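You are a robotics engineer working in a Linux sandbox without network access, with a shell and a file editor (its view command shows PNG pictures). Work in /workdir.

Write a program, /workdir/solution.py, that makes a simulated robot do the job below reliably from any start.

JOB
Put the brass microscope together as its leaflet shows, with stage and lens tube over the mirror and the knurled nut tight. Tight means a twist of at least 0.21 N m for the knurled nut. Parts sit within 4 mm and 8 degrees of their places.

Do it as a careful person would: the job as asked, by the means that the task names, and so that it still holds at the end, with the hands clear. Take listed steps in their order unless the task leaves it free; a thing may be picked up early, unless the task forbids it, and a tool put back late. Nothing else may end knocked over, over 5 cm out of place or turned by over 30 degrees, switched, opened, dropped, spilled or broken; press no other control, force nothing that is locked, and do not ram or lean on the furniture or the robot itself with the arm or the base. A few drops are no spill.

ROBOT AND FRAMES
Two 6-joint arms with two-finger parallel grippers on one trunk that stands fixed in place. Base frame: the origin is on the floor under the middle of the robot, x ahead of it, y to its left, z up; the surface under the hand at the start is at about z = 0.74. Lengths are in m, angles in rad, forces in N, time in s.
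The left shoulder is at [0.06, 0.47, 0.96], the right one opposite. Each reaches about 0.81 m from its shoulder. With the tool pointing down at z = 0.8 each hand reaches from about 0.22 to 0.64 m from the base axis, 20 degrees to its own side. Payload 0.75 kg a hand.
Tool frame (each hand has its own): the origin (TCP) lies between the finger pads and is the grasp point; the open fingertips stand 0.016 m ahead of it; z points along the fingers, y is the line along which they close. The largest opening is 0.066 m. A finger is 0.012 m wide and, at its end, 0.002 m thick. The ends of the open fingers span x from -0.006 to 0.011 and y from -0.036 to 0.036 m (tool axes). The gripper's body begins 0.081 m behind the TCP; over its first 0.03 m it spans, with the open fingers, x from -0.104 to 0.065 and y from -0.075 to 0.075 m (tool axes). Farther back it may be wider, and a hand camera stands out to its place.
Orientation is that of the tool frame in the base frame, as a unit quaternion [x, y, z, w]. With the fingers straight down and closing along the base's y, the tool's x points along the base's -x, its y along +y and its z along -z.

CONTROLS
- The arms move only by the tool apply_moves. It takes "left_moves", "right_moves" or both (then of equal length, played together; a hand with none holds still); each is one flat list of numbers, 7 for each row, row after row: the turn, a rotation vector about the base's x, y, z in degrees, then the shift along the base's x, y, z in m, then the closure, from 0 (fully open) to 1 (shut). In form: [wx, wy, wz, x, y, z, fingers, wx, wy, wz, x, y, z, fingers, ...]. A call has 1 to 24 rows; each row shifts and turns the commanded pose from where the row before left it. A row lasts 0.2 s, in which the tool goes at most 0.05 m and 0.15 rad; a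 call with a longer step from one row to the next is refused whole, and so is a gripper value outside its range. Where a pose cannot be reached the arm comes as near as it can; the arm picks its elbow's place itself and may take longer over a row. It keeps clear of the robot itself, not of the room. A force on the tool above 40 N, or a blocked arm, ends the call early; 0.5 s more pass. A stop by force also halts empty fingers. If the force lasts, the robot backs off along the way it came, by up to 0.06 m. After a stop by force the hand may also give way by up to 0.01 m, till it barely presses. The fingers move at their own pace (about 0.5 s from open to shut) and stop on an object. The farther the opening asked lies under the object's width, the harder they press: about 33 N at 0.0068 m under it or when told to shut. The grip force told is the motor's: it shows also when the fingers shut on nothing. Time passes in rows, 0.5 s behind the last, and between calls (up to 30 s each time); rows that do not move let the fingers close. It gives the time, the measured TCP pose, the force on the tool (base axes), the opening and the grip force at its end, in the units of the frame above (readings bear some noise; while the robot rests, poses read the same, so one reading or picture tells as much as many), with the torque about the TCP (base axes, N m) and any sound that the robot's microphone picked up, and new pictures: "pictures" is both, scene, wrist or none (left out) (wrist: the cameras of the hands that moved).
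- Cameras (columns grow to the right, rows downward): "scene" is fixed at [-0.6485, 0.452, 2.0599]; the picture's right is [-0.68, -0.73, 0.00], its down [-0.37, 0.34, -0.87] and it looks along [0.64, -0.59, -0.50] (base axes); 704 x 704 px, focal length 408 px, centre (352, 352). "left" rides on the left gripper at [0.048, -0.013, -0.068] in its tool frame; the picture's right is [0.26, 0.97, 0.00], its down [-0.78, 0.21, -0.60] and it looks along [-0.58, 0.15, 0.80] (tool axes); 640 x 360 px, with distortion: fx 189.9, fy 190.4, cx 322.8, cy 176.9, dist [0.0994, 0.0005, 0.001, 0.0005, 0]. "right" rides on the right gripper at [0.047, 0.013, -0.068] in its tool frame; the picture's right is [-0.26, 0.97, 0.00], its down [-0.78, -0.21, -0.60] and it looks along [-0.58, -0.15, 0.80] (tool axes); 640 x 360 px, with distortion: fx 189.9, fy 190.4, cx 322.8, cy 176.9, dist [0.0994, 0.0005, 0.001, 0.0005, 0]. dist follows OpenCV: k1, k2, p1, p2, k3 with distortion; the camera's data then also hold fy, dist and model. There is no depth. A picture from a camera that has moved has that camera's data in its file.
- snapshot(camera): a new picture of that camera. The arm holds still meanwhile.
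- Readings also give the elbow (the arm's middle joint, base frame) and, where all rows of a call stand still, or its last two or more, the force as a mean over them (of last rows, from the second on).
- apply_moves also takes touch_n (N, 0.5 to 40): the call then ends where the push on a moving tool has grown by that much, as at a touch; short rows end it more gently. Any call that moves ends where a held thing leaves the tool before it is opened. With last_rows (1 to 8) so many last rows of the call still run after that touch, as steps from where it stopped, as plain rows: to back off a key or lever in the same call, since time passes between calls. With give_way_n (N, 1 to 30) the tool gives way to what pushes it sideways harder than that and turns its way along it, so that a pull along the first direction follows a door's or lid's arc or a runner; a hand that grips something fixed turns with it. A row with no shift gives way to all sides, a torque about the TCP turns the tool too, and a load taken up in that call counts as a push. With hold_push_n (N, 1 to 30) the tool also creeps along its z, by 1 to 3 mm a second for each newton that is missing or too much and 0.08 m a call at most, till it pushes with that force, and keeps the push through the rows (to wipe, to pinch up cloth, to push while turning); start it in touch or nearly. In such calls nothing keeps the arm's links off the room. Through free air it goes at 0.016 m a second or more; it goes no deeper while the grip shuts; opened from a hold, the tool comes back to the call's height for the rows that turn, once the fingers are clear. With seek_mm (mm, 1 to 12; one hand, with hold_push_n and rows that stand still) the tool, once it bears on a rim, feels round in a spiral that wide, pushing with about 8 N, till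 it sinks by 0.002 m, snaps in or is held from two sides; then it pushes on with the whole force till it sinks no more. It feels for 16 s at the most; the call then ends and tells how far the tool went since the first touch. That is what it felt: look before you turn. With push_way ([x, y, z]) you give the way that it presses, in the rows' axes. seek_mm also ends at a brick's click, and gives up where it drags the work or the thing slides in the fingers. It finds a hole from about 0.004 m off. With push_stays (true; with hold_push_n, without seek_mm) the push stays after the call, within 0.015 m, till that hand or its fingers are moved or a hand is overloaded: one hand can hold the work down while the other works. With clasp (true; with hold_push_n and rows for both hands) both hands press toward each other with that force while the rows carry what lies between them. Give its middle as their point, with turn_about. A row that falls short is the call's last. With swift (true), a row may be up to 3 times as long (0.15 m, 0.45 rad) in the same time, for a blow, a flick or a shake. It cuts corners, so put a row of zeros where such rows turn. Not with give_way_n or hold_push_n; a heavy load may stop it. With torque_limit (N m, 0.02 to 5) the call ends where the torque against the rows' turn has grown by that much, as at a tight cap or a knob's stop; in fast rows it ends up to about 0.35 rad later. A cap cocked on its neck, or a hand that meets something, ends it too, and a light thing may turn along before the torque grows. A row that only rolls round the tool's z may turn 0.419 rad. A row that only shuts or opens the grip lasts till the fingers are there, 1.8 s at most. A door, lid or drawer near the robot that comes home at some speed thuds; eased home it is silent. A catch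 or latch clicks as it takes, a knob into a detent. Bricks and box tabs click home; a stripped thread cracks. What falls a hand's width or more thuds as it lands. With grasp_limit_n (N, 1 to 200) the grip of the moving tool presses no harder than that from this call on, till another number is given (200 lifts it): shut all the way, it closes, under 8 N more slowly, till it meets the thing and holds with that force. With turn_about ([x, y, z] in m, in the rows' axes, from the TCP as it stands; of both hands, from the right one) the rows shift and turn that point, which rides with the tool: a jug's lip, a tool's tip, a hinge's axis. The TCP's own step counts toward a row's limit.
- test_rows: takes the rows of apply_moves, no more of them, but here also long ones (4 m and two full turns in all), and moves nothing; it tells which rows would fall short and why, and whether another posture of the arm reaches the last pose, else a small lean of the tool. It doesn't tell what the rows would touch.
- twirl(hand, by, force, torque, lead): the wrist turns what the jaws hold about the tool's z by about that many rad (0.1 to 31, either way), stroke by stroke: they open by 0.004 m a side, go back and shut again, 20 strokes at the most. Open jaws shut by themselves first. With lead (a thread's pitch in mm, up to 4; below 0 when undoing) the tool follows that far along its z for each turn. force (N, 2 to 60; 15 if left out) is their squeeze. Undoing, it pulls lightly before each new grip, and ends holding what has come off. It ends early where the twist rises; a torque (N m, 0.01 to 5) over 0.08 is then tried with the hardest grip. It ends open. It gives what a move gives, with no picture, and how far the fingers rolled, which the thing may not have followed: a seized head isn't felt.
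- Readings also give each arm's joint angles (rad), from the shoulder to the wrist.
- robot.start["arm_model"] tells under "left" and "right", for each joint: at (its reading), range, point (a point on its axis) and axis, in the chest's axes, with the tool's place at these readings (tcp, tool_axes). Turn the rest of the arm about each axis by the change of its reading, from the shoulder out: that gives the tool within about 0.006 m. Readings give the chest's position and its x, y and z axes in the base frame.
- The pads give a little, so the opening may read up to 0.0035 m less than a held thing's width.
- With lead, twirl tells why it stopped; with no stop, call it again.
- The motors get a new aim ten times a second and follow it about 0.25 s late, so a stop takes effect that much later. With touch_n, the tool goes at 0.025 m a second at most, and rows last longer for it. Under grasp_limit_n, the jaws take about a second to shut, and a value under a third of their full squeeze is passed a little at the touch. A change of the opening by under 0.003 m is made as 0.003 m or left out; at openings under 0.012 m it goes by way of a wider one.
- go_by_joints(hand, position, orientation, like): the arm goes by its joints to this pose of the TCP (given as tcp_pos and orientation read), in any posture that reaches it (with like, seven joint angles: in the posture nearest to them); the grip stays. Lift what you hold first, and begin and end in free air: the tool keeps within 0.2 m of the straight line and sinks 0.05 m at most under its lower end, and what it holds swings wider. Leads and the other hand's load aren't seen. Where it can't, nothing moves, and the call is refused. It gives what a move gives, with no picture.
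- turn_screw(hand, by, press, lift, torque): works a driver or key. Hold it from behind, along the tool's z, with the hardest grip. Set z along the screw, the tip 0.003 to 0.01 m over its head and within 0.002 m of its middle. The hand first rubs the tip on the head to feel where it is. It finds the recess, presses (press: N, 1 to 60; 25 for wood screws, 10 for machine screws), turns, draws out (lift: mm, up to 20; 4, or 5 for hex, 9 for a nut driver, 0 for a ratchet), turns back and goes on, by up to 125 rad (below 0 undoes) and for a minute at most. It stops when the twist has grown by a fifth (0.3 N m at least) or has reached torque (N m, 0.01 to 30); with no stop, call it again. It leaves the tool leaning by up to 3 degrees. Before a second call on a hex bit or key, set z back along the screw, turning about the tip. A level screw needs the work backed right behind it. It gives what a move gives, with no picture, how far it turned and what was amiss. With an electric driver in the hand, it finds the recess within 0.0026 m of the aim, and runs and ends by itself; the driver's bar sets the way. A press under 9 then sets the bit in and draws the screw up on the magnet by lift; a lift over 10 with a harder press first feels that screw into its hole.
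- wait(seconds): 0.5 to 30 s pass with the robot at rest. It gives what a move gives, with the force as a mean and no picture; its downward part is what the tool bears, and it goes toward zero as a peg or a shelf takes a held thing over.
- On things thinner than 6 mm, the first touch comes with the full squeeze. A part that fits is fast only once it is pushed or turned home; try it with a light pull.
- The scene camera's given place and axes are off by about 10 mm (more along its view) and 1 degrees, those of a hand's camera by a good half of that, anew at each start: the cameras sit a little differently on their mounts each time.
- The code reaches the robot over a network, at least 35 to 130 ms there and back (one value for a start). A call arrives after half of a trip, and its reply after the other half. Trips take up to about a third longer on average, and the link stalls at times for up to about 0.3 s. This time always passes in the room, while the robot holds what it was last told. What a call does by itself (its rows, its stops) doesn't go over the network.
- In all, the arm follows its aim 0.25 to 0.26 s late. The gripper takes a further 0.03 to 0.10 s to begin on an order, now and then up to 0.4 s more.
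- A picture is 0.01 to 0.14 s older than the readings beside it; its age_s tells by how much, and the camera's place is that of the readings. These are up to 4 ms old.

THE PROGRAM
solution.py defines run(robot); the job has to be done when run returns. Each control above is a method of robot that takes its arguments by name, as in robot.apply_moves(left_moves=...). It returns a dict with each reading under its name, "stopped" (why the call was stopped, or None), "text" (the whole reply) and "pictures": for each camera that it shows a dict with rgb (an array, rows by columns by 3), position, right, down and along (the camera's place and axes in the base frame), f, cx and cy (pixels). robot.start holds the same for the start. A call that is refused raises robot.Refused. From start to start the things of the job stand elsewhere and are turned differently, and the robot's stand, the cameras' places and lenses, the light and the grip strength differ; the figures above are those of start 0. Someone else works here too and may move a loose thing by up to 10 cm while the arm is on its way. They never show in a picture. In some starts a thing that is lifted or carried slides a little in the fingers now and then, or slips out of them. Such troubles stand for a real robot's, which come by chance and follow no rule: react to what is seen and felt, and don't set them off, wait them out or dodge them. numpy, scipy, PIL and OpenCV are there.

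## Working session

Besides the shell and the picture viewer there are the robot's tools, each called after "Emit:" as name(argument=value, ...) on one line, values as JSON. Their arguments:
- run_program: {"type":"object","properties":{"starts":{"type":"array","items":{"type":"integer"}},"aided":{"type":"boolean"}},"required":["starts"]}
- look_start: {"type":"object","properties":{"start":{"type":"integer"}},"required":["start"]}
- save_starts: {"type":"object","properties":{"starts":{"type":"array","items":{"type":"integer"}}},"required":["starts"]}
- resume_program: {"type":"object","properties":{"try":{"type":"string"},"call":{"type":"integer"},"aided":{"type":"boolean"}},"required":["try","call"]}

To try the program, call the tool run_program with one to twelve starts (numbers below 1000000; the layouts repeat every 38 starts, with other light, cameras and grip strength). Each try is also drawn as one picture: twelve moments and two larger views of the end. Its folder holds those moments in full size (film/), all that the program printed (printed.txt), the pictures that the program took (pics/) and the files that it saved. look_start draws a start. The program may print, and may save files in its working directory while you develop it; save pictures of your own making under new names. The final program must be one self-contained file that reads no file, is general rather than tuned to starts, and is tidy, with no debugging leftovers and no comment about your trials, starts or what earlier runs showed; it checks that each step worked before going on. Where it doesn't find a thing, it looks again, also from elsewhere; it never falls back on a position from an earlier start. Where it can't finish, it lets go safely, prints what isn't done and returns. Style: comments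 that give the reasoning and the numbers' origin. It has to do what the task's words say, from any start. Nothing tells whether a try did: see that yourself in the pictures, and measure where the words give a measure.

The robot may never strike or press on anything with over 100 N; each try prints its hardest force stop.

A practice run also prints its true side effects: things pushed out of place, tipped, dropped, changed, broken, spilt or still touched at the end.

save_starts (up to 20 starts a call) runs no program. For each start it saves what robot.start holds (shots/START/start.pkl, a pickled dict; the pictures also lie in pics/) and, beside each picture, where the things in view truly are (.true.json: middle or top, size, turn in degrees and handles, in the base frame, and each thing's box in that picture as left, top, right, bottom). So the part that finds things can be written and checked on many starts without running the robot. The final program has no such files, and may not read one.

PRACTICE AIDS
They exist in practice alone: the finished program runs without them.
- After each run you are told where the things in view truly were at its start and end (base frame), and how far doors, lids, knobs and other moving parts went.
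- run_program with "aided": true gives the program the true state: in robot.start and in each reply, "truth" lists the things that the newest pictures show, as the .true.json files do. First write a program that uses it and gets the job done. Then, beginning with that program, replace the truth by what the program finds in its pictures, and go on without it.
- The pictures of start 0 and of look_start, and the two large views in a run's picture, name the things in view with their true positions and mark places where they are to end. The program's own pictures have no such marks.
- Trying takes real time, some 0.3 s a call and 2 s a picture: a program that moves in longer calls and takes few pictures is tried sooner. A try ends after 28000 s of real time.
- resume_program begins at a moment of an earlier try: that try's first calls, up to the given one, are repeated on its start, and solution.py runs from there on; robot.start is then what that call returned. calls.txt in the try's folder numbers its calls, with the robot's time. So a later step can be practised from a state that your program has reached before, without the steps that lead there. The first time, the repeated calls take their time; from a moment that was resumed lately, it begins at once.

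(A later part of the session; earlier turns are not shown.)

View /workdir/pics/o.png

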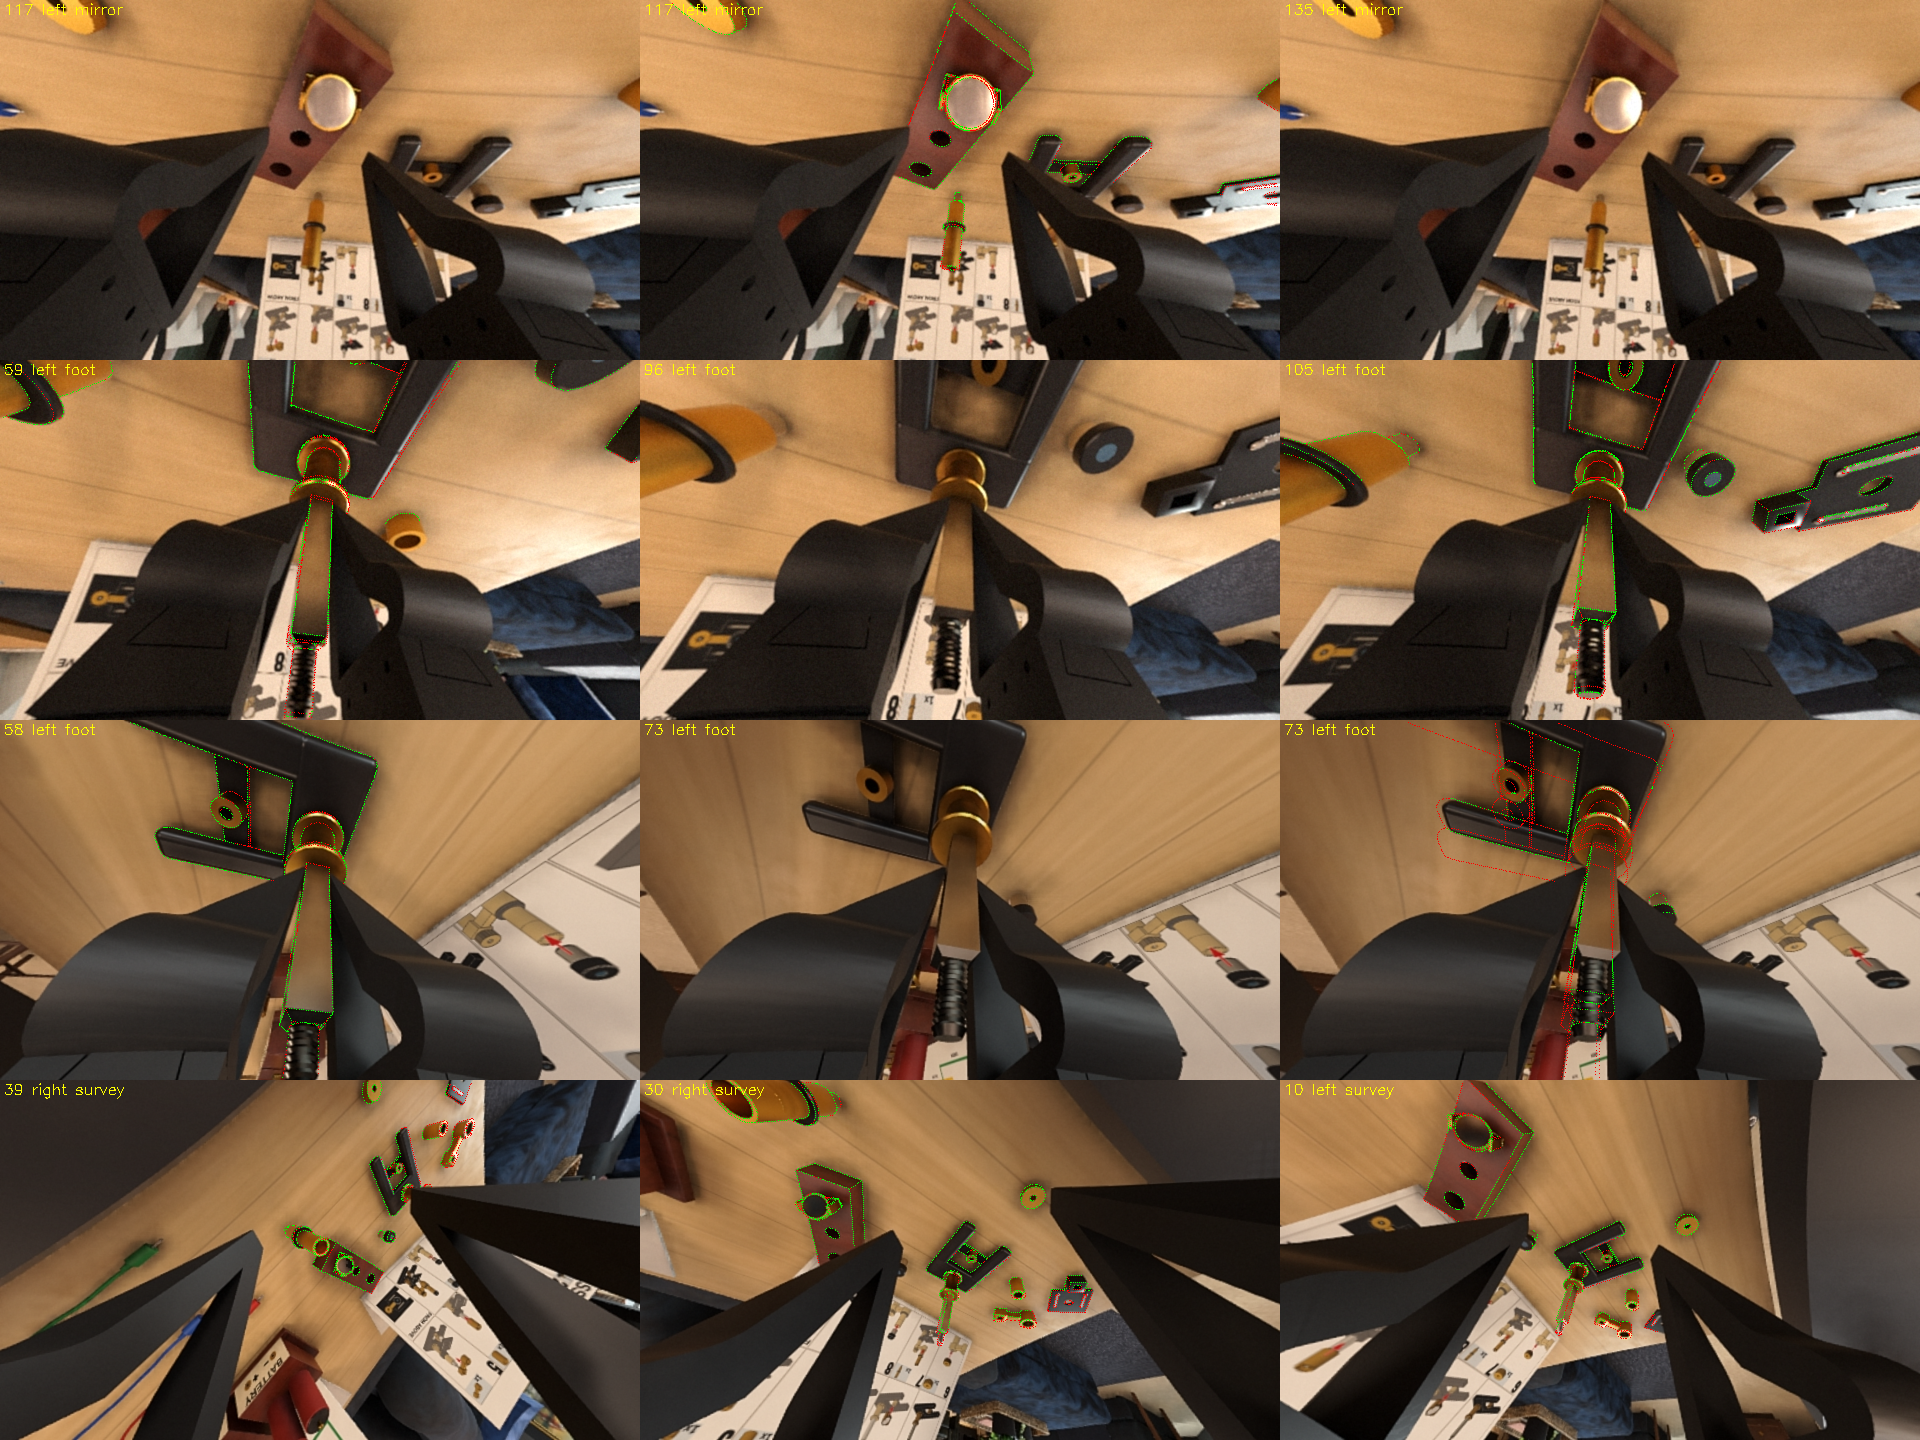

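```bash
cd /workdir; wc -l src/*.py dev/*.py dev/*.sh; cat dev/build.sh; cat src/a_math.py src/b_solid.py
```

```text
    95 src/a_math.py
   130 src/b_solid.py
   235 src/c_view.py
   103 src/d_parts.py
   103 src/e_arm.py
   116 src/f_belief.py
   196 src/g_hand.py
   380 src/h_plan.py
   156 src/j_sight.py
   238 src/k_job.py
   102 dev/bundle.py
    15 dev/crops.py
    57 dev/dims.py
    21 dev/e1.py
    13 dev/e10.py
    28 dev/e2.py
    47 dev/e3.py
    33 dev/e4.py
   128 dev/e5.py
    20 dev/e6.py
    20 dev/e7.py
    25 dev/e8.py
   141 dev/e9.py
    30 dev/env.py
    22 dev/env2.py
    27 dev/kin.py
    10 dev/layouts.py
    38 dev/lib0.py
    62 dev/lib1.py
    17 dev/logpics.py
    14 dev/main.py
    92 dev/models.py
    15 dev/mont.py
    13 dev/over.py
    50 dev/plansim.py
    23 dev/rec.py
     1 dev/build.sh
  2816 total
cd /workdir; cat src/[a-z]_*.py dev/rec.py dev/${1:-main}.py > solution.py; python3 -m py_compile solution.py && rm -rf __pycache__ && wc -l solution.py
import functools

import cv2
import numpy as np
from scipy import ndimage
from scipy.spatial import ConvexHull
from scipy.spatial.transform import Rotation

MM = 1e-3
DEG = np.pi / 180
UP = np.array([0.0, 0.0, 1.0])


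# ------------------------------------------------------------------ poses
# A pose is a 4 x 4 matrix. A small change of a pose is six numbers in the
# pose's own frame: a rotation vector, then a shift.

def rot(x=0.0, y=0.0, z=0.0):
    return cv2.Rodrigues(np.array([x, y, z], float))[0]


def rotvec(matrix):
    return Rotation.from_matrix(matrix[..., :3, :3]).as_rotvec()


def pose(turn=None, at=(0, 0, 0)):
    out = np.eye(4)
    if turn is not None:
        out[:3, :3] = turn
    out[:3, 3] = at
    return out


def shift(x=0.0, y=0.0, z=0.0):
    return pose(at=(x, y, z))


def inv(p):
    return pose(p[:3, :3].T, -p[:3, :3].T @ p[:3, 3])


def apply(p, points):
    return np.asarray(points) @ p[:3, :3].T + p[:3, 3]


def changed(p, change):
    return p @ pose(rot(*change[:3]), change[3:])


def change_from(a, b):
    step = inv(a) @ b
    return np.r_[rotvec(step), step[:3, 3]]


def difference(a, b):
    """The turn and the shift that take pose a to pose b, along the room's axes."""
    return np.concatenate([rotvec(b[..., :3, :3] @ a[..., :3, :3].swapaxes(-1, -2)), (b - a)[..., :3, 3]], -1)


def moved(p, by):
    return pose(rot(*by[:3]) @ p[:3, :3], p[:3, 3] + by[3:])


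def raised(p, height):
    return shift(z=height) @ p


def straight(start, goal, stride=15 * MM, turn=6 * DEG):
    """Poses on the straight way from one pose to another, both included."""
    whole = difference(start, goal)
    count = 2 + int(max(norm(whole[3:]) / stride, norm(whole[:3]) / turn))
    return np.array([moved(start, whole * part) for part in np.linspace(0, 1, count)])


def carry_change(p):
    """The matrix that takes a change in frame a to frame b, for p = a as seen from b."""
    turn = p[:3, :3]
    return np.block([[turn, np.zeros((3, 3))], [np.cross(p[:3, 3], turn.T).T, turn]])


def spread(turn, move):
    """Covariance of a pose from standard deviations, each one number or three."""
    return np.diag(np.r_[np.broadcast_to(turn, 3), np.broadcast_to(move, 3)] ** 2)


def heading(p):
    return np.arctan2(p[1, 0], p[0, 0])


def wrap(angle):
    return (angle + np.pi) % (2 * np.pi) - np.pi


def norm(v):
    return np.linalg.norm(v, axis=-1)


# ------------------------------------------------------------------ solids
WOOD, BRASS, BLACK, STEEL, RED, SHADE, ANY = range(7)


class Hull:
    """A convex shape: its planes, and its edges with the normals of the two faces at each."""

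    def __init__(self, points):
        self.points = np.asarray(points, float)
        hull = ConvexHull(self.points)
        self.planes = hull.equations[np.unique(hull.equations.round(6), axis=0, return_index=True)[1]]
        face, side = np.nonzero(hull.neighbors > np.arange(len(hull.neighbors))[:, None])
        normals = np.stack([hull.equations[face, :3], hull.equations[hull.neighbors[face, side], :3]], 1)
        bend = (normals[:, 0] * normals[:, 1]).sum(1)
        real = bend < 1 - 1e-7
        self.ends = np.c_[hull.simplices[face, (side + 1) % 3], hull.simplices[face, (side + 2) % 3]][real]
        self.normals = normals[real]
        self.sharp = bend[real] < np.cos(35 * DEG)
        self.triangles = self.points[hull.simplices]
        self.volume = hull.volume

    def skin(self, spacing):
        """Points all over the surface."""
        points = []
        for a, b, c in self.triangles:
            n = int(max(norm(a - b), norm(b - c), norm(c - a)) / spacing) + 1
            i, j = np.nonzero(np.add.outer(np.arange(n + 1), np.arange(n + 1)) <= n)
            points.append(a + np.outer(i / n, b - a) + np.outer(j / n, c - a))
        return np.vstack(points)

    def span(self, origin, rays, margin=0.0):
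        """Where each ray enters and leaves the shape, and the normals there."""
        slope = rays @ self.planes[:, :3].T
        slope[np.abs(slope) < 1e-9] = 1e-9
        t = (margin - self.planes[:, :3] @ origin - self.planes[:, 3]) / slope
        enter, leave = np.where(slope < 0, t, -np.inf), np.where(slope > 0, t, np.inf)
        return enter.max(1), leave.min(1), self.planes[enter.argmax(1), :3], self.planes[leave.argmin(1), :3]


class Solid:
    """A convex piece of one material, with a convex hole if it has one. Points are in mm."""

    def __init__(self, stuff, points, hole=None):
        self.stuff = stuff
        self.hull = Hull(np.asarray(points) * MM)
        self.hole = None if hole is None else Hull(np.asarray(hole) * MM)
        self.middle = (self.hull.points.min(0) + self.hull.points.max(0)) / 2
        self.radius = norm(self.hull.points - self.middle).max()

    def cast(self, origin, rays):
        """For the unit rays that hit: their numbers, the distance, the normal and the material."""
        towards = self.middle - origin
        near = np.nonzero(towards @ towards - (rays @ towards) ** 2 < self.radius ** 2)[0]
        enter, leave, normal, _ = self.hull.span(origin, rays[near])
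        stuff = np.full(len(near), self.stuff)
        if self.hole is not None:
            first, last, _, wall = self.hole.span(origin, rays[near], 1e-5)
            inside = (first < enter) & (last > enter)
            enter = np.where(inside, last, enter)
            normal[inside], stuff[inside] = -wall[inside], SHADE
        hit = (enter < leave) & (enter > 0)
        return near[hit], enter[hit], normal[hit], stuff[hit]


class Body:
    """Solids that move as one, for keeping clear of things. Holes count as filled."""

    def __init__(self, solids):
        self.planes = np.vstack([solid.hull.planes for solid in solids])
        self.firsts = np.cumsum([0] + [len(solid.hull.planes) for solid in solids[:-1]])
        self.corners = np.vstack([solid.hull.points for solid in solids])
        self.middle = (self.corners.min(0) + self.corners.max(0)) / 2
        self.radius = norm(self.corners - self.middle).max()

    def distance(self, points, place=np.eye(4)):
        """At least how far each point lies outside, with the body at this place."""
        planes = self.planes @ inv(place)
        return np.maximum.reduceat(planes[:, :3] @ points.T + planes[:, 3:], self.firsts).min(0)


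def box(x, y, z):
    return np.array([(a, b, c) for a in x for b in y for c in z], float)


def slab(x, y, height, top, bottom, corner):
    """A box on the table with rounded edges; the last three numbers are their radii."""
    steps = np.linspace(0, np.pi / 2, 4)
    points = []
    for radius, level, way in ((top, height - top, 1), (bottom, bottom, -1)):
        for rise in steps:
            bend = corner * np.cos(rise) + 0.01
            for angle in steps:
                dx, dy = radius * (1 - np.cos(rise)) + bend * (1 - np.array([np.cos(angle), np.sin(angle)]))
                points.append(box((x[0] + dx, x[1] - dx), (y[0] + dy, y[1] - dy), [level + way * radius * np.sin(rise)]))
    return np.vstack(points)


def lathe(*profile, x=0.0):
    """A round shape about an upright axis at x, from (diameter, height) pairs."""
    angle = np.arange(24) * np.pi / 12
    # 0.503: a polygon of 24 sides with the circle's mean radius.
    return np.vstack([np.c_[x + 0.503 * d * np.cos(angle), 0.503 * d * np.sin(angle), np.full(24, z)]
                      for d, z in profile])


def drum(diameter, low, high, x=0.0):
    return lathe((diameter, low), (diameter, high), x=x)


def square(side, low, high):
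    return box((-side / 2, side / 2), (-side / 2, side / 2), (low, high))


def cast(things, rays):
    """What the camera's rays meet first among things, a list of (solids, pose in the camera)."""
    depth = np.full(len(rays), np.inf)
    normal = np.zeros((len(rays), 3))
    stuff = np.full(len(rays), WOOD)
    owner = np.full(len(rays), -1)
    for number, (solids, place) in enumerate(things):
        origin, local = inv(place)[:3, 3], rays @ place[:3, :3]
        for solid in solids:
            which, far, facing, material = solid.cast(origin, local)
            first = far < depth[which]
            which = which[first]
            depth[which], stuff[which], owner[which] = far[first], material[first], number
            normal[which] = facing[first] @ place[:3, :3].T
    return depth, normal, stuff, owner
```

```bash
cd /workdir; cat src/c_view.py src/d_parts.py
```

```text
# ------------------------------------------------------------------ pictures
# How each material looks, with the colours divided by the table's: mean and
# spread of the brightness, then of the yellowness (red minus blue).
LOOKS = np.array([
    (0.80, 0.25, 0.03, 0.11),   # WOOD
    (0.62, 0.28, 0.43, 0.15),   # BRASS
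    (0.26, 0.18, -0.06, 0.14),  # BLACK
    (0.72, 0.38, -0.08, 0.28),  # STEEL
    (0.40, 0.15, 0.18, 0.10),   # RED
    (0.14, 0.16, 0.18, 0.16),   # SHADE: the inside of a hole
    (0.70, 0.60, 0.00, 0.35),   # ANY
])


class View:
    """One picture of a hand camera, with its lens model."""

    def __init__(self, picture):
        self.rgb = picture["rgb"]
        self.focal = np.array([picture["f"], picture.get("fy", picture["f"])])
        self.centre = np.array([picture["cx"], picture["cy"]]) - 0.2
        self.dist = np.asarray(picture.get("dist", np.zeros(5)), float)
        self.size = np.array(self.rgb.shape[1::-1])
        self.hidden = np.zeros(self.rgb.shape[:2], np.uint8)
        self.set_wood(self.wood_colour())

    def wood_colour(self):
        """The table is the commonest light orange colour in the picture."""
        rgb = self.rgb[::4, ::4].reshape(-1, 3).astype(np.float32) + 1
        warmth = np.log(rgb[:, 0] / rgb[:, 2])
        wood = (warmth > 0.3) & (warmth < 0.95) & (rgb[:, 1] > 70) & (rgb[:, 1] > 0.68 * rgb[:, 0])
        return np.median(rgb[wood], 0) if wood.sum() > 200 else np.array([190.0, 150.0, 105.0])

    def set_wood(self, colour):
        red, green, blue = cv2.split(self.rgb.astype(np.float32) / np.float32(colour))
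        self.looks = cv2.merge([(red + green + blue) / 3, red - blue, red - green])

    def project(self, points):
        k1, k2, p1, p2, k3 = self.dist
        x, y = (points[..., i] / np.maximum(points[..., 2], 1e-3) for i in (0, 1))
        r2 = np.minimum(x * x + y * y, 9.0)
        grow = 1 + r2 * (k1 + r2 * (k2 + r2 * k3))
        bent = np.stack([x * grow + 2 * p1 * x * y + p2 * (r2 + 2 * x * x),
                         y * grow + 2 * p2 * x * y + p1 * (r2 + 2 * y * y)], -1)
        return bent * self.focal + self.centre

    def rays(self, pixels):
        flat = (np.asarray(pixels, float) - self.centre) / self.focal
        guess = np.c_[flat / np.sqrt(1 + self.dist[0] * (flat ** 2).sum(1, keepdims=True)), np.ones(len(flat))]
        for _ in range(5):
            slope = 1 + 2.5 * self.dist[0] * (guess[:, :2] ** 2).sum(1, keepdims=True)
            guess[:, :2] += (pixels - self.project(guess)) / self.focal / slope
        return guess / norm(guess)[:, None]

    def inside(self, pixels, margin=2):
        return ((pixels > margin) & (pixels < self.size - 1 - margin)).all(-1)

    def free(self, pixels):
        """Whether these pixels lie in the picture and clear of the fingers."""
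        spot = np.clip(np.rint(pixels), 0, self.size - 1).astype(int)
        return self.inside(pixels) & (self.hidden[spot[..., 1], spot[..., 0]] == 0)

    def sample(self, pixels):
        pixels = np.ascontiguousarray(pixels, np.float32)
        return cv2.remap(self.looks, pixels, None, cv2.INTER_CUBIC, borderMode=cv2.BORDER_REPLICATE)

    def cover(self, solids, place):
        """The mask of the pixels that these solids cover."""
        mask = np.zeros_like(self.hidden)
        for solid in solids:
            ends = apply(place, solid.hull.points)[solid.hull.ends]
            along = np.linspace(0, 1, 6)[:, None, None]
            points = (ends[:, 0] * along + ends[:, 1] * (1 - along)).reshape(-1, 3)
            points = points[points[:, 2] > 2 * MM]
            if len(points) > 2:
                # Straight lines bend in the picture, so take the outline before the lens.
                ring = cv2.convexHull(np.float32(points[:, :2] / points[:, 2:]))[:, 0]
                ring = np.linspace(ring, np.roll(ring, -1, 0), 16, axis=1).reshape(-1, 2)
                outline = self.project(np.c_[np.clip(ring, -20, 20), np.ones(len(ring))])
                cv2.fillPoly(mask, [np.rint(outline).astype(np.int32)], 1)
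        return mask


class Outline:
    """Points on those edges of a model that should show in a view, about `spacing` pixels apart."""

    def __init__(self, view, solids, place, others=(), spacing=2.0, behind=WOOD, creases=True):
        eye = inv(place)[:3, 3]
        starts, ends, tags = [], [], []
        for number, solid in enumerate(solids):
            for is_hole, hull in enumerate((solid.hull, solid.hole)):
                if hull is not None:
                    a, b = hull.points[hull.ends[:, 0]], hull.points[hull.ends[:, 1]]
                    front = np.einsum("ijk,ik->ij", hull.normals, eye - a) > 0
                    shows = hull.sharp if is_hole else (front[:, 0] != front[:, 1]) | (front.all(1) & hull.sharp)
                    starts.append(a[shows])
                    ends.append(b[shows])
                    tags.append(np.c_[np.full((shows.sum(), 2), (number, is_hole)), hull.ends[shows]])
        starts, ends = np.vstack(starts), np.vstack(ends)
        # Fine steps along every edge first, then thinned to an even spacing in the picture.
        count = np.ceil(norm(ends - starts) / (0.6 * MM)).astype(int)
        edge = np.repeat(np.arange(len(count)), count)
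        part = (np.arange(len(edge)) - (np.cumsum(count) - count)[edge] + 0.5) / count[edge]
        step = (ends - starts)[edge] / count[edge, None]
        points = starts[edge] + (ends - starts)[edge] * part[:, None]
        seen = apply(place, points)
        pixels = view.project(seen)
        tangent = view.project(apply(place, points + step)) - pixels
        shown = (seen[:, 2] > 10 * MM) & view.inside(pixels) & (norm(tangent) > 1e-3)
        keep = np.nonzero(np.diff(np.cumsum(norm(tangent) * shown) // spacing, prepend=0) > 0)[0]
        self.whole = len(keep)
        keep = keep[view.free(pixels[keep])]
        pixels, tangent = pixels[keep], tangent[keep] / norm(tangent[keep])[:, None]
        across = np.c_[-tangent[:, 1], tangent[:, 0]]
        # One ray at the edge tells whether it is in sight, one to each side what meets there.
        rays = view.rays(np.vstack([pixels, pixels - across, pixels + across]))
        depth, normal, stuff, owner = (a.reshape(3, len(keep), *a.shape[1:])
                                       for a in cast([(solids, place), *others], rays))
        stuff[owner < 0] = behind
        far = norm(seen[keep])
        clear = (depth[0] > far - 0.7 * MM) & ~((owner[1:] > 0) & (depth[1:] < far - 2 * MM)).any(0)
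        with np.errstate(invalid="ignore"):
            jump = np.abs(depth[1] - depth[2]) > 4 * MM + 0.03 * far
        crease = ((normal[1] * normal[2]).sum(1) < 0.8) | jump
        differs = stuff[1] != stuff[2]
        good = clear & (differs | crease & creases) & (owner[1:] == 0).any(0)
        self.points, self.pixels, self.across = points[keep][good], pixels[good], across[good]
        self.stuff = stuff[1:, good]
        # An edge within one material often doesn't show at all.
        self.weight = np.where(differs[good], 1.0, 0.4)
        self.tags, self.part = np.vstack(tags)[edge[keep][good]], part[keep][good]

    def __len__(self):
        return len(self.points)

    def slopes(self, view, place):
        """How far each point moves across its edge (pixels) for a change of the pose."""
        moves = np.concatenate([np.cross(np.eye(3)[:, None], self.points), np.tile(np.eye(3)[:, None], (1, len(self), 1))])
        moved = view.project(apply(place, self.points + 1e-5 * moves)) - self.pixels
        return (moved * self.across).sum(-1).T / 1e-5

    def find_edges(self, view, reach, most=5):
        """The best edges in the picture across each point: their offsets, and 0..1 for how well they match."""
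        offsets = np.arange(-reach - 3, reach + 3.1, 0.5)
        line = self.pixels[:, None] + offsets[:, None] * self.across[:, None]
        along = self.across[:, None, ::-1] * (1, -1)
        looks = sum(view.sample(line + side * along) for side in (-0.8, 0, 0.8))[..., :2] / 3
        slope = ndimage.gaussian_filter1d(looks, 1.2, axis=1, order=1) * 2
        strength = np.hypot(slope[..., 0], 1.5 * slope[..., 1])
        odd = 0
        for stuff, samples in zip(self.stuff, (4, -4)):
            # Two pixels to each side the colour should be that of the material there.
            usual = LOOKS[stuff, None]
            odd = odd + ((np.roll(looks, samples, 1) - usual[..., ::2]) ** 2 / usual[..., 1::2] ** 2).sum(-1)
        before, after = np.roll(strength, 1, 1), np.roll(strength, -1, 1)
        peak = (strength > before) & (strength >= after) & (np.abs(offsets) <= reach) & view.free(line)
        match = peak * strength ** 2 / (strength ** 2 + 0.06 ** 2) * np.exp(-0.3 * np.maximum(odd - 3, 0))
        exact = offsets + 0.25 * (after - before) / np.maximum(2 * strength - before - after, 1e-9)
        best = np.argsort(-match, 1)[:, :most]
        match = np.take_along_axis(match, best, 1)
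        return np.where(match > 0, np.take_along_axis(exact, best, 1), 0), match


class Fit:
    """A model's pose in a camera from the edges in the picture, searched round a guess.

    `information` is what the picture alone tells about the pose, `score` the
    share of the outline that lies on matching edges."""
    STRAY = 0.06  # the weight of "this edge isn't there"

    def __init__(self, view, solids, guess, covariance, others=(), behind=WOOD, creases=True, rounds=3):
        self.place, self.score, self.count = guess, 0.0, 0
        self.information = np.zeros((6, 6))
        prior = np.linalg.inv(covariance)
        for number in range(rounds):
            outline = Outline(view, solids, self.place, others, behind=behind, creases=creases)
            if len(outline) < 12:
                self.score = 0.0
                return
            slopes = outline.slopes(view, self.place)
            doubt = np.sqrt(np.einsum("ij,jk,ik->i", slopes, covariance, slopes))
            reach = int(np.clip(2.5 * np.percentile(doubt, 80) + 2, 4, 30 if number == 0 else 8 // number))
            self.offsets, self.match = outline.find_edges(view, reach)
            self.slopes, self.outline = slopes, outline
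            # Errors of the model repeat along an edge: at most about 60 points count as independent.
            self.share = outline.weight / max(2.0, outline.weight.sum() / 60)
            pull = change_from(self.place, guess)
            starts = self.search(covariance, reach) if number == 0 else [np.zeros(6)]
            widths = (2.0, 1.4, 1.0, 0.7) if number == 0 else (1.0, 0.7, 0.5, 0.5)
            step = max((self.climb(start, widths, prior, pull) for start in starts), key=lambda c: c[0])[1]
            self.place = changed(self.place, step)
        self.miss = self.offsets - (slopes @ step)[:, None]
        belief = self.belief(self.miss, 0.5).sum(1)
        self.information = (slopes.T * (belief * self.share)) @ slopes / 0.5 ** 2
        self.hits = (np.minimum(2 * self.match, 1) * np.exp(-0.5 * (self.miss / 0.9) ** 2)).max(1)
        self.score = np.average(self.hits, weights=outline.weight ** 2)
        self.count = len(outline)
        self.step = change_from(guess, self.place)
        self.pull = (self.information + prior) @ self.step
        self.surprise = self.step @ prior @ self.step

    def belief(self, miss, width):
        near = self.match * np.exp(-0.5 * (miss / width) ** 2)
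        return near / (near.sum(1, keepdims=True) + self.STRAY)

    def search(self, covariance, reach):
        """Try many poses from the guess's spread, and return a few good ones that differ."""
        grid = np.arange(-reach - 1, reach + 1.1, 0.5)
        width = max(1.2, reach / 10)
        near = (self.match[..., None] * np.exp(-0.5 * ((self.offsets[..., None] - grid) / width) ** 2)).sum(1)
        gain = np.log1p(near / self.STRAY) * self.share[:, None]
        gain[:, [0, -1]] = 0
        draws = np.random.default_rng(0).normal(size=(2000, 6)) * 1.2
        steps = draws @ np.linalg.cholesky(covariance).T
        moves = steps @ self.slopes.T
        cells = np.clip(np.rint((moves - grid[0]) * 2), 0, len(grid) - 1).astype(int)
        value = gain[np.arange(len(gain)), cells].sum(1) - 0.5 * (draws ** 2).sum(1)
        starts = [np.zeros(6)]
        for _ in range(4):
            best = value.argmax()
            starts.append(steps[best])
            value[np.abs(moves - moves[best]).mean(1) < width] = -np.inf
        return starts

    def climb(self, step, widths, prior, pull):
        for width in np.repeat(widths, 2):
            belief = self.belief(self.offsets - (self.slopes @ step)[:, None], width)
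            weighted = self.slopes.T * self.share / width ** 2
            step = np.linalg.solve((weighted * belief.sum(1)) @ self.slopes + prior,
                                   weighted @ (belief * self.offsets).sum(1) + prior @ pull)
        miss = self.offsets - (self.slopes @ step)[:, None]
        near = (self.match * np.exp(-0.5 * (miss / widths[-1]) ** 2)).sum(1)
        return self.share @ np.log1p(near / self.STRAY) - 0.5 * (step - pull) @ prior @ (step - pull), step


# ------------------------------------------------------------------ the kit
# All sizes are in mm and were measured in pictures of the parts. A part's frame
# is the one it has in the microscope: z up, x from the post towards the mirror,
# the origin at its lowest level.
TABLE = 0.74
OPTICAL_AXIS = 60.0  # from the post


class Hold:
    """A way to pinch a part: the point between the pads, `depth` behind the fingertips, and the opening there.

    sides: the headings that the tool's x may have in the part's frame. A hold that
    isn't firm will do for moving the part about, but not for fitting it."""

    def __init__(self, pinch, depth, width, sides=(0,), firm=True):
        self.pinch, self.depth, self.width = np.multiply(pinch, MM), depth * MM, width * MM
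        self.sides, self.firm = np.multiply(sides, DEG), firm


class Part:
    """A thing's shape, the ways to hold it and its place in the microscope.

    seat: where its origin ends in the foot's frame. base: the part that takes it.
    travel: how far it goes down to the seat from where it may first touch, and
    from where it fits snugly."""

    def __init__(self, solids, holds=(), seat=(0, 0, 0), base="foot", travel=(0, 0), round=False):
        self.solids, self.body, self.holds, self.round = solids, Body(solids), holds, round
        self.seat, self.base = pose(at=np.multiply(seat, MM)), base
        self.travel, self.snug = np.multiply(travel, MM)
        points = np.vstack([solid.hull.skin(4 * MM) for solid in solids])
        self.points = points[np.unique(np.rint(points / (5 * MM)), axis=0, return_index=True)[1]]
        self.height = points[:, 2].max()
        self.rests = [shift(z=TABLE)]


def on_swivel(points):
    """The mirror's disc leans by 40 degrees about an axis 32.6 mm above the peg's end."""
    return points @ rot(y=40 * DEG).T + (0, 0, 32.6)


PARTS = {
    "foot": Part([
        Solid(BLACK, slab((-24.1, 22.7), (-49.7, 49.7), 16.9, 4.2, 8, 5.3)),
        *[Solid(BLACK, slab((12.7, 110.3), y, 18.9, 8, 8.8, 5.9)) for y in ((27.2, 50), (-50, -27.2))],
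        Solid(BLACK, box((51.2, 68.8), (-30, 30), (0, 4.8))),
        Solid(BRASS, drum(17.8, 4.8, 19.5, OPTICAL_AXIS), drum(6.8, 5.8, 19.5, OPTICAL_AXIS)),
        Solid(BRASS, drum(35.8, 18.9, 20.8)),
        Solid(BRASS, drum(23, 20.8, 60.1)),
        Solid(BRASS, drum(33.5, 60.1, 63.4)),
        Solid(STEEL, np.vstack([square(11.9, 63.4, 130.7), square(7.5, 131.2, 132.6)])),
        Solid(STEEL, lathe((7.5, 132.6), (7.5, 147.7), (5.9, 148.5))),
    ], [Hold((0, 0, 78), 10, 11.9, (0, 90, 180, 270))]),
    "block": Part([
        Solid(RED, box((-85, 85), (-30, 30), (0, 33.5))),
        *[Solid(SHADE, drum(d, 32.5, 33.6, x)) for d, x in ((10, 56), (19.8, 0), (24.9, -55))],
    ]),
    "mirror": Part([
        Solid(BRASS, drum(6.5, 0, 14)),
        Solid(BRASS, box((-5.7, 5.7), (-19.3, 19.3), (14, 15.6))),
        *[Solid(BRASS, box((-5.7, 5.7), (side * 17.3, side * 19.3), (15.6, 38.4))) for side in (1, -1)],
        Solid(BRASS, on_swivel(drum(33, -2, 2))),
        Solid(ANY, on_swivel(drum(30, 0, 2.2))),
    ], [Hold((0, 0, 30), 11, 38.5, (0, 180))], seat=(OPTICAL_AXIS, 0, 6), travel=(13.5, 13.5)),
    "stage": Part([
        Solid(BLACK, square(25.5, 0, 17.9), square(12.3, 0, 17.9)),
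        Solid(BLACK, box((12.75, 24.1), (-13, 13), (0, 4.4))),
        Solid(BLACK, box((24.1, 92), (-35, 35), (0, 4.5)), drum(15.3, 0, 4.5, OPTICAL_AXIS)),
        *[Solid(STEEL, box((35.4, 74.1), (side * 21.6, side * 26.5), (4.5, 5.6))) for side in (1, -1)],
    ], [Hold((0, 0, 14), 7.5, 25.5, (90, 270)), Hold((1, 0, 11), 9, 25.5, (0, 180), firm=False),
        Hold((0, 0, 15), 6.5, 36, (45, 135, 225, 315), firm=False)], seat=(0, 0, 63.7), travel=(84.8, 67.5)),
    "column": Part([
        Solid(BRASS, drum(24.8, 0, 34.3), drum(17.2, 0, 34.3)),
    ], [Hold((0, 0, 20), 11, 24.8)], seat=(0, 0, 81.7), travel=(66.8, 49.5), round=True),
    "arm": Part([
        Solid(BRASS, square(25.5, 0, 17.7), square(12.3, 0, 17.7)),
        Solid(BRASS, box((12.75, 44.5), (-6.6, 6.6), (2.6, 14.9))),
        Solid(BRASS, drum(33.8, 0, 24, OPTICAL_AXIS), drum(23.9, 0, 24, OPTICAL_AXIS)),
    ], [Hold((1, 0, 11), 9, 25.5, (0, 180)),
        Hold((OPTICAL_AXIS, 0, 14), 10, 33.8, (0, 25, 50, 130, 155, 180, 205, 230, 310, 335), firm=False)],
        seat=(0, 0, 115.8), travel=(32.7, 15.4)),
    # The nut's seat is where it meets the thread.
    "nut": Part([
        Solid(BRASS, drum(29.6, 4.3, 15), drum(7.9, 4.3, 15)),
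        Solid(BRASS, drum(16, 0, 4.3), drum(7.9, 0, 4.3)),
    ], [Hold((0, 0, 11), 6.5, 29.6)], seat=(0, 0, 141), travel=(7.5, 7.5), round=True),
    "tube": Part([
        Solid(STEEL, drum(12.2, 0, 16.1)),
        Solid(BRASS, lathe((16.7, 16.1), (23.4, 19.9), (23.4, 56.4))),
        Solid(BLACK, drum(33, 56.4, 60.8)),
        Solid(BRASS, drum(23.4, 60.8, 111), drum(18.8, 81, 111)),
    ], [Hold((0, 0, 90), 12, 23.4)], seat=(OPTICAL_AXIS, 0, 83.4), base="arm", travel=(56.4, 36.5), round=True),
    "eyepiece": Part([
        Solid(STEEL, drum(17.6, 0, 20.6)),
        Solid(BLACK, drum(26.3, 20.6, 32.3)),
        Solid(STEEL, drum(9.9, 31.3, 32.4)),
    ], [Hold((0, 0, 27), 8, 26.3)], seat=(OPTICAL_AXIS, 0, 173.8), base="tube", travel=(20.6, 20.6), round=True),
}
PEG_HOLE = shift(56 * MM, 0, 20 * MM)  # where the mirror stands in the block
THREAD = 7.3 * MM  # how far the nut is screwed down
ORDER = ("mirror", "stage", "column", "arm", "nut", "tube", "eyepiece")  # the leaflet's
```

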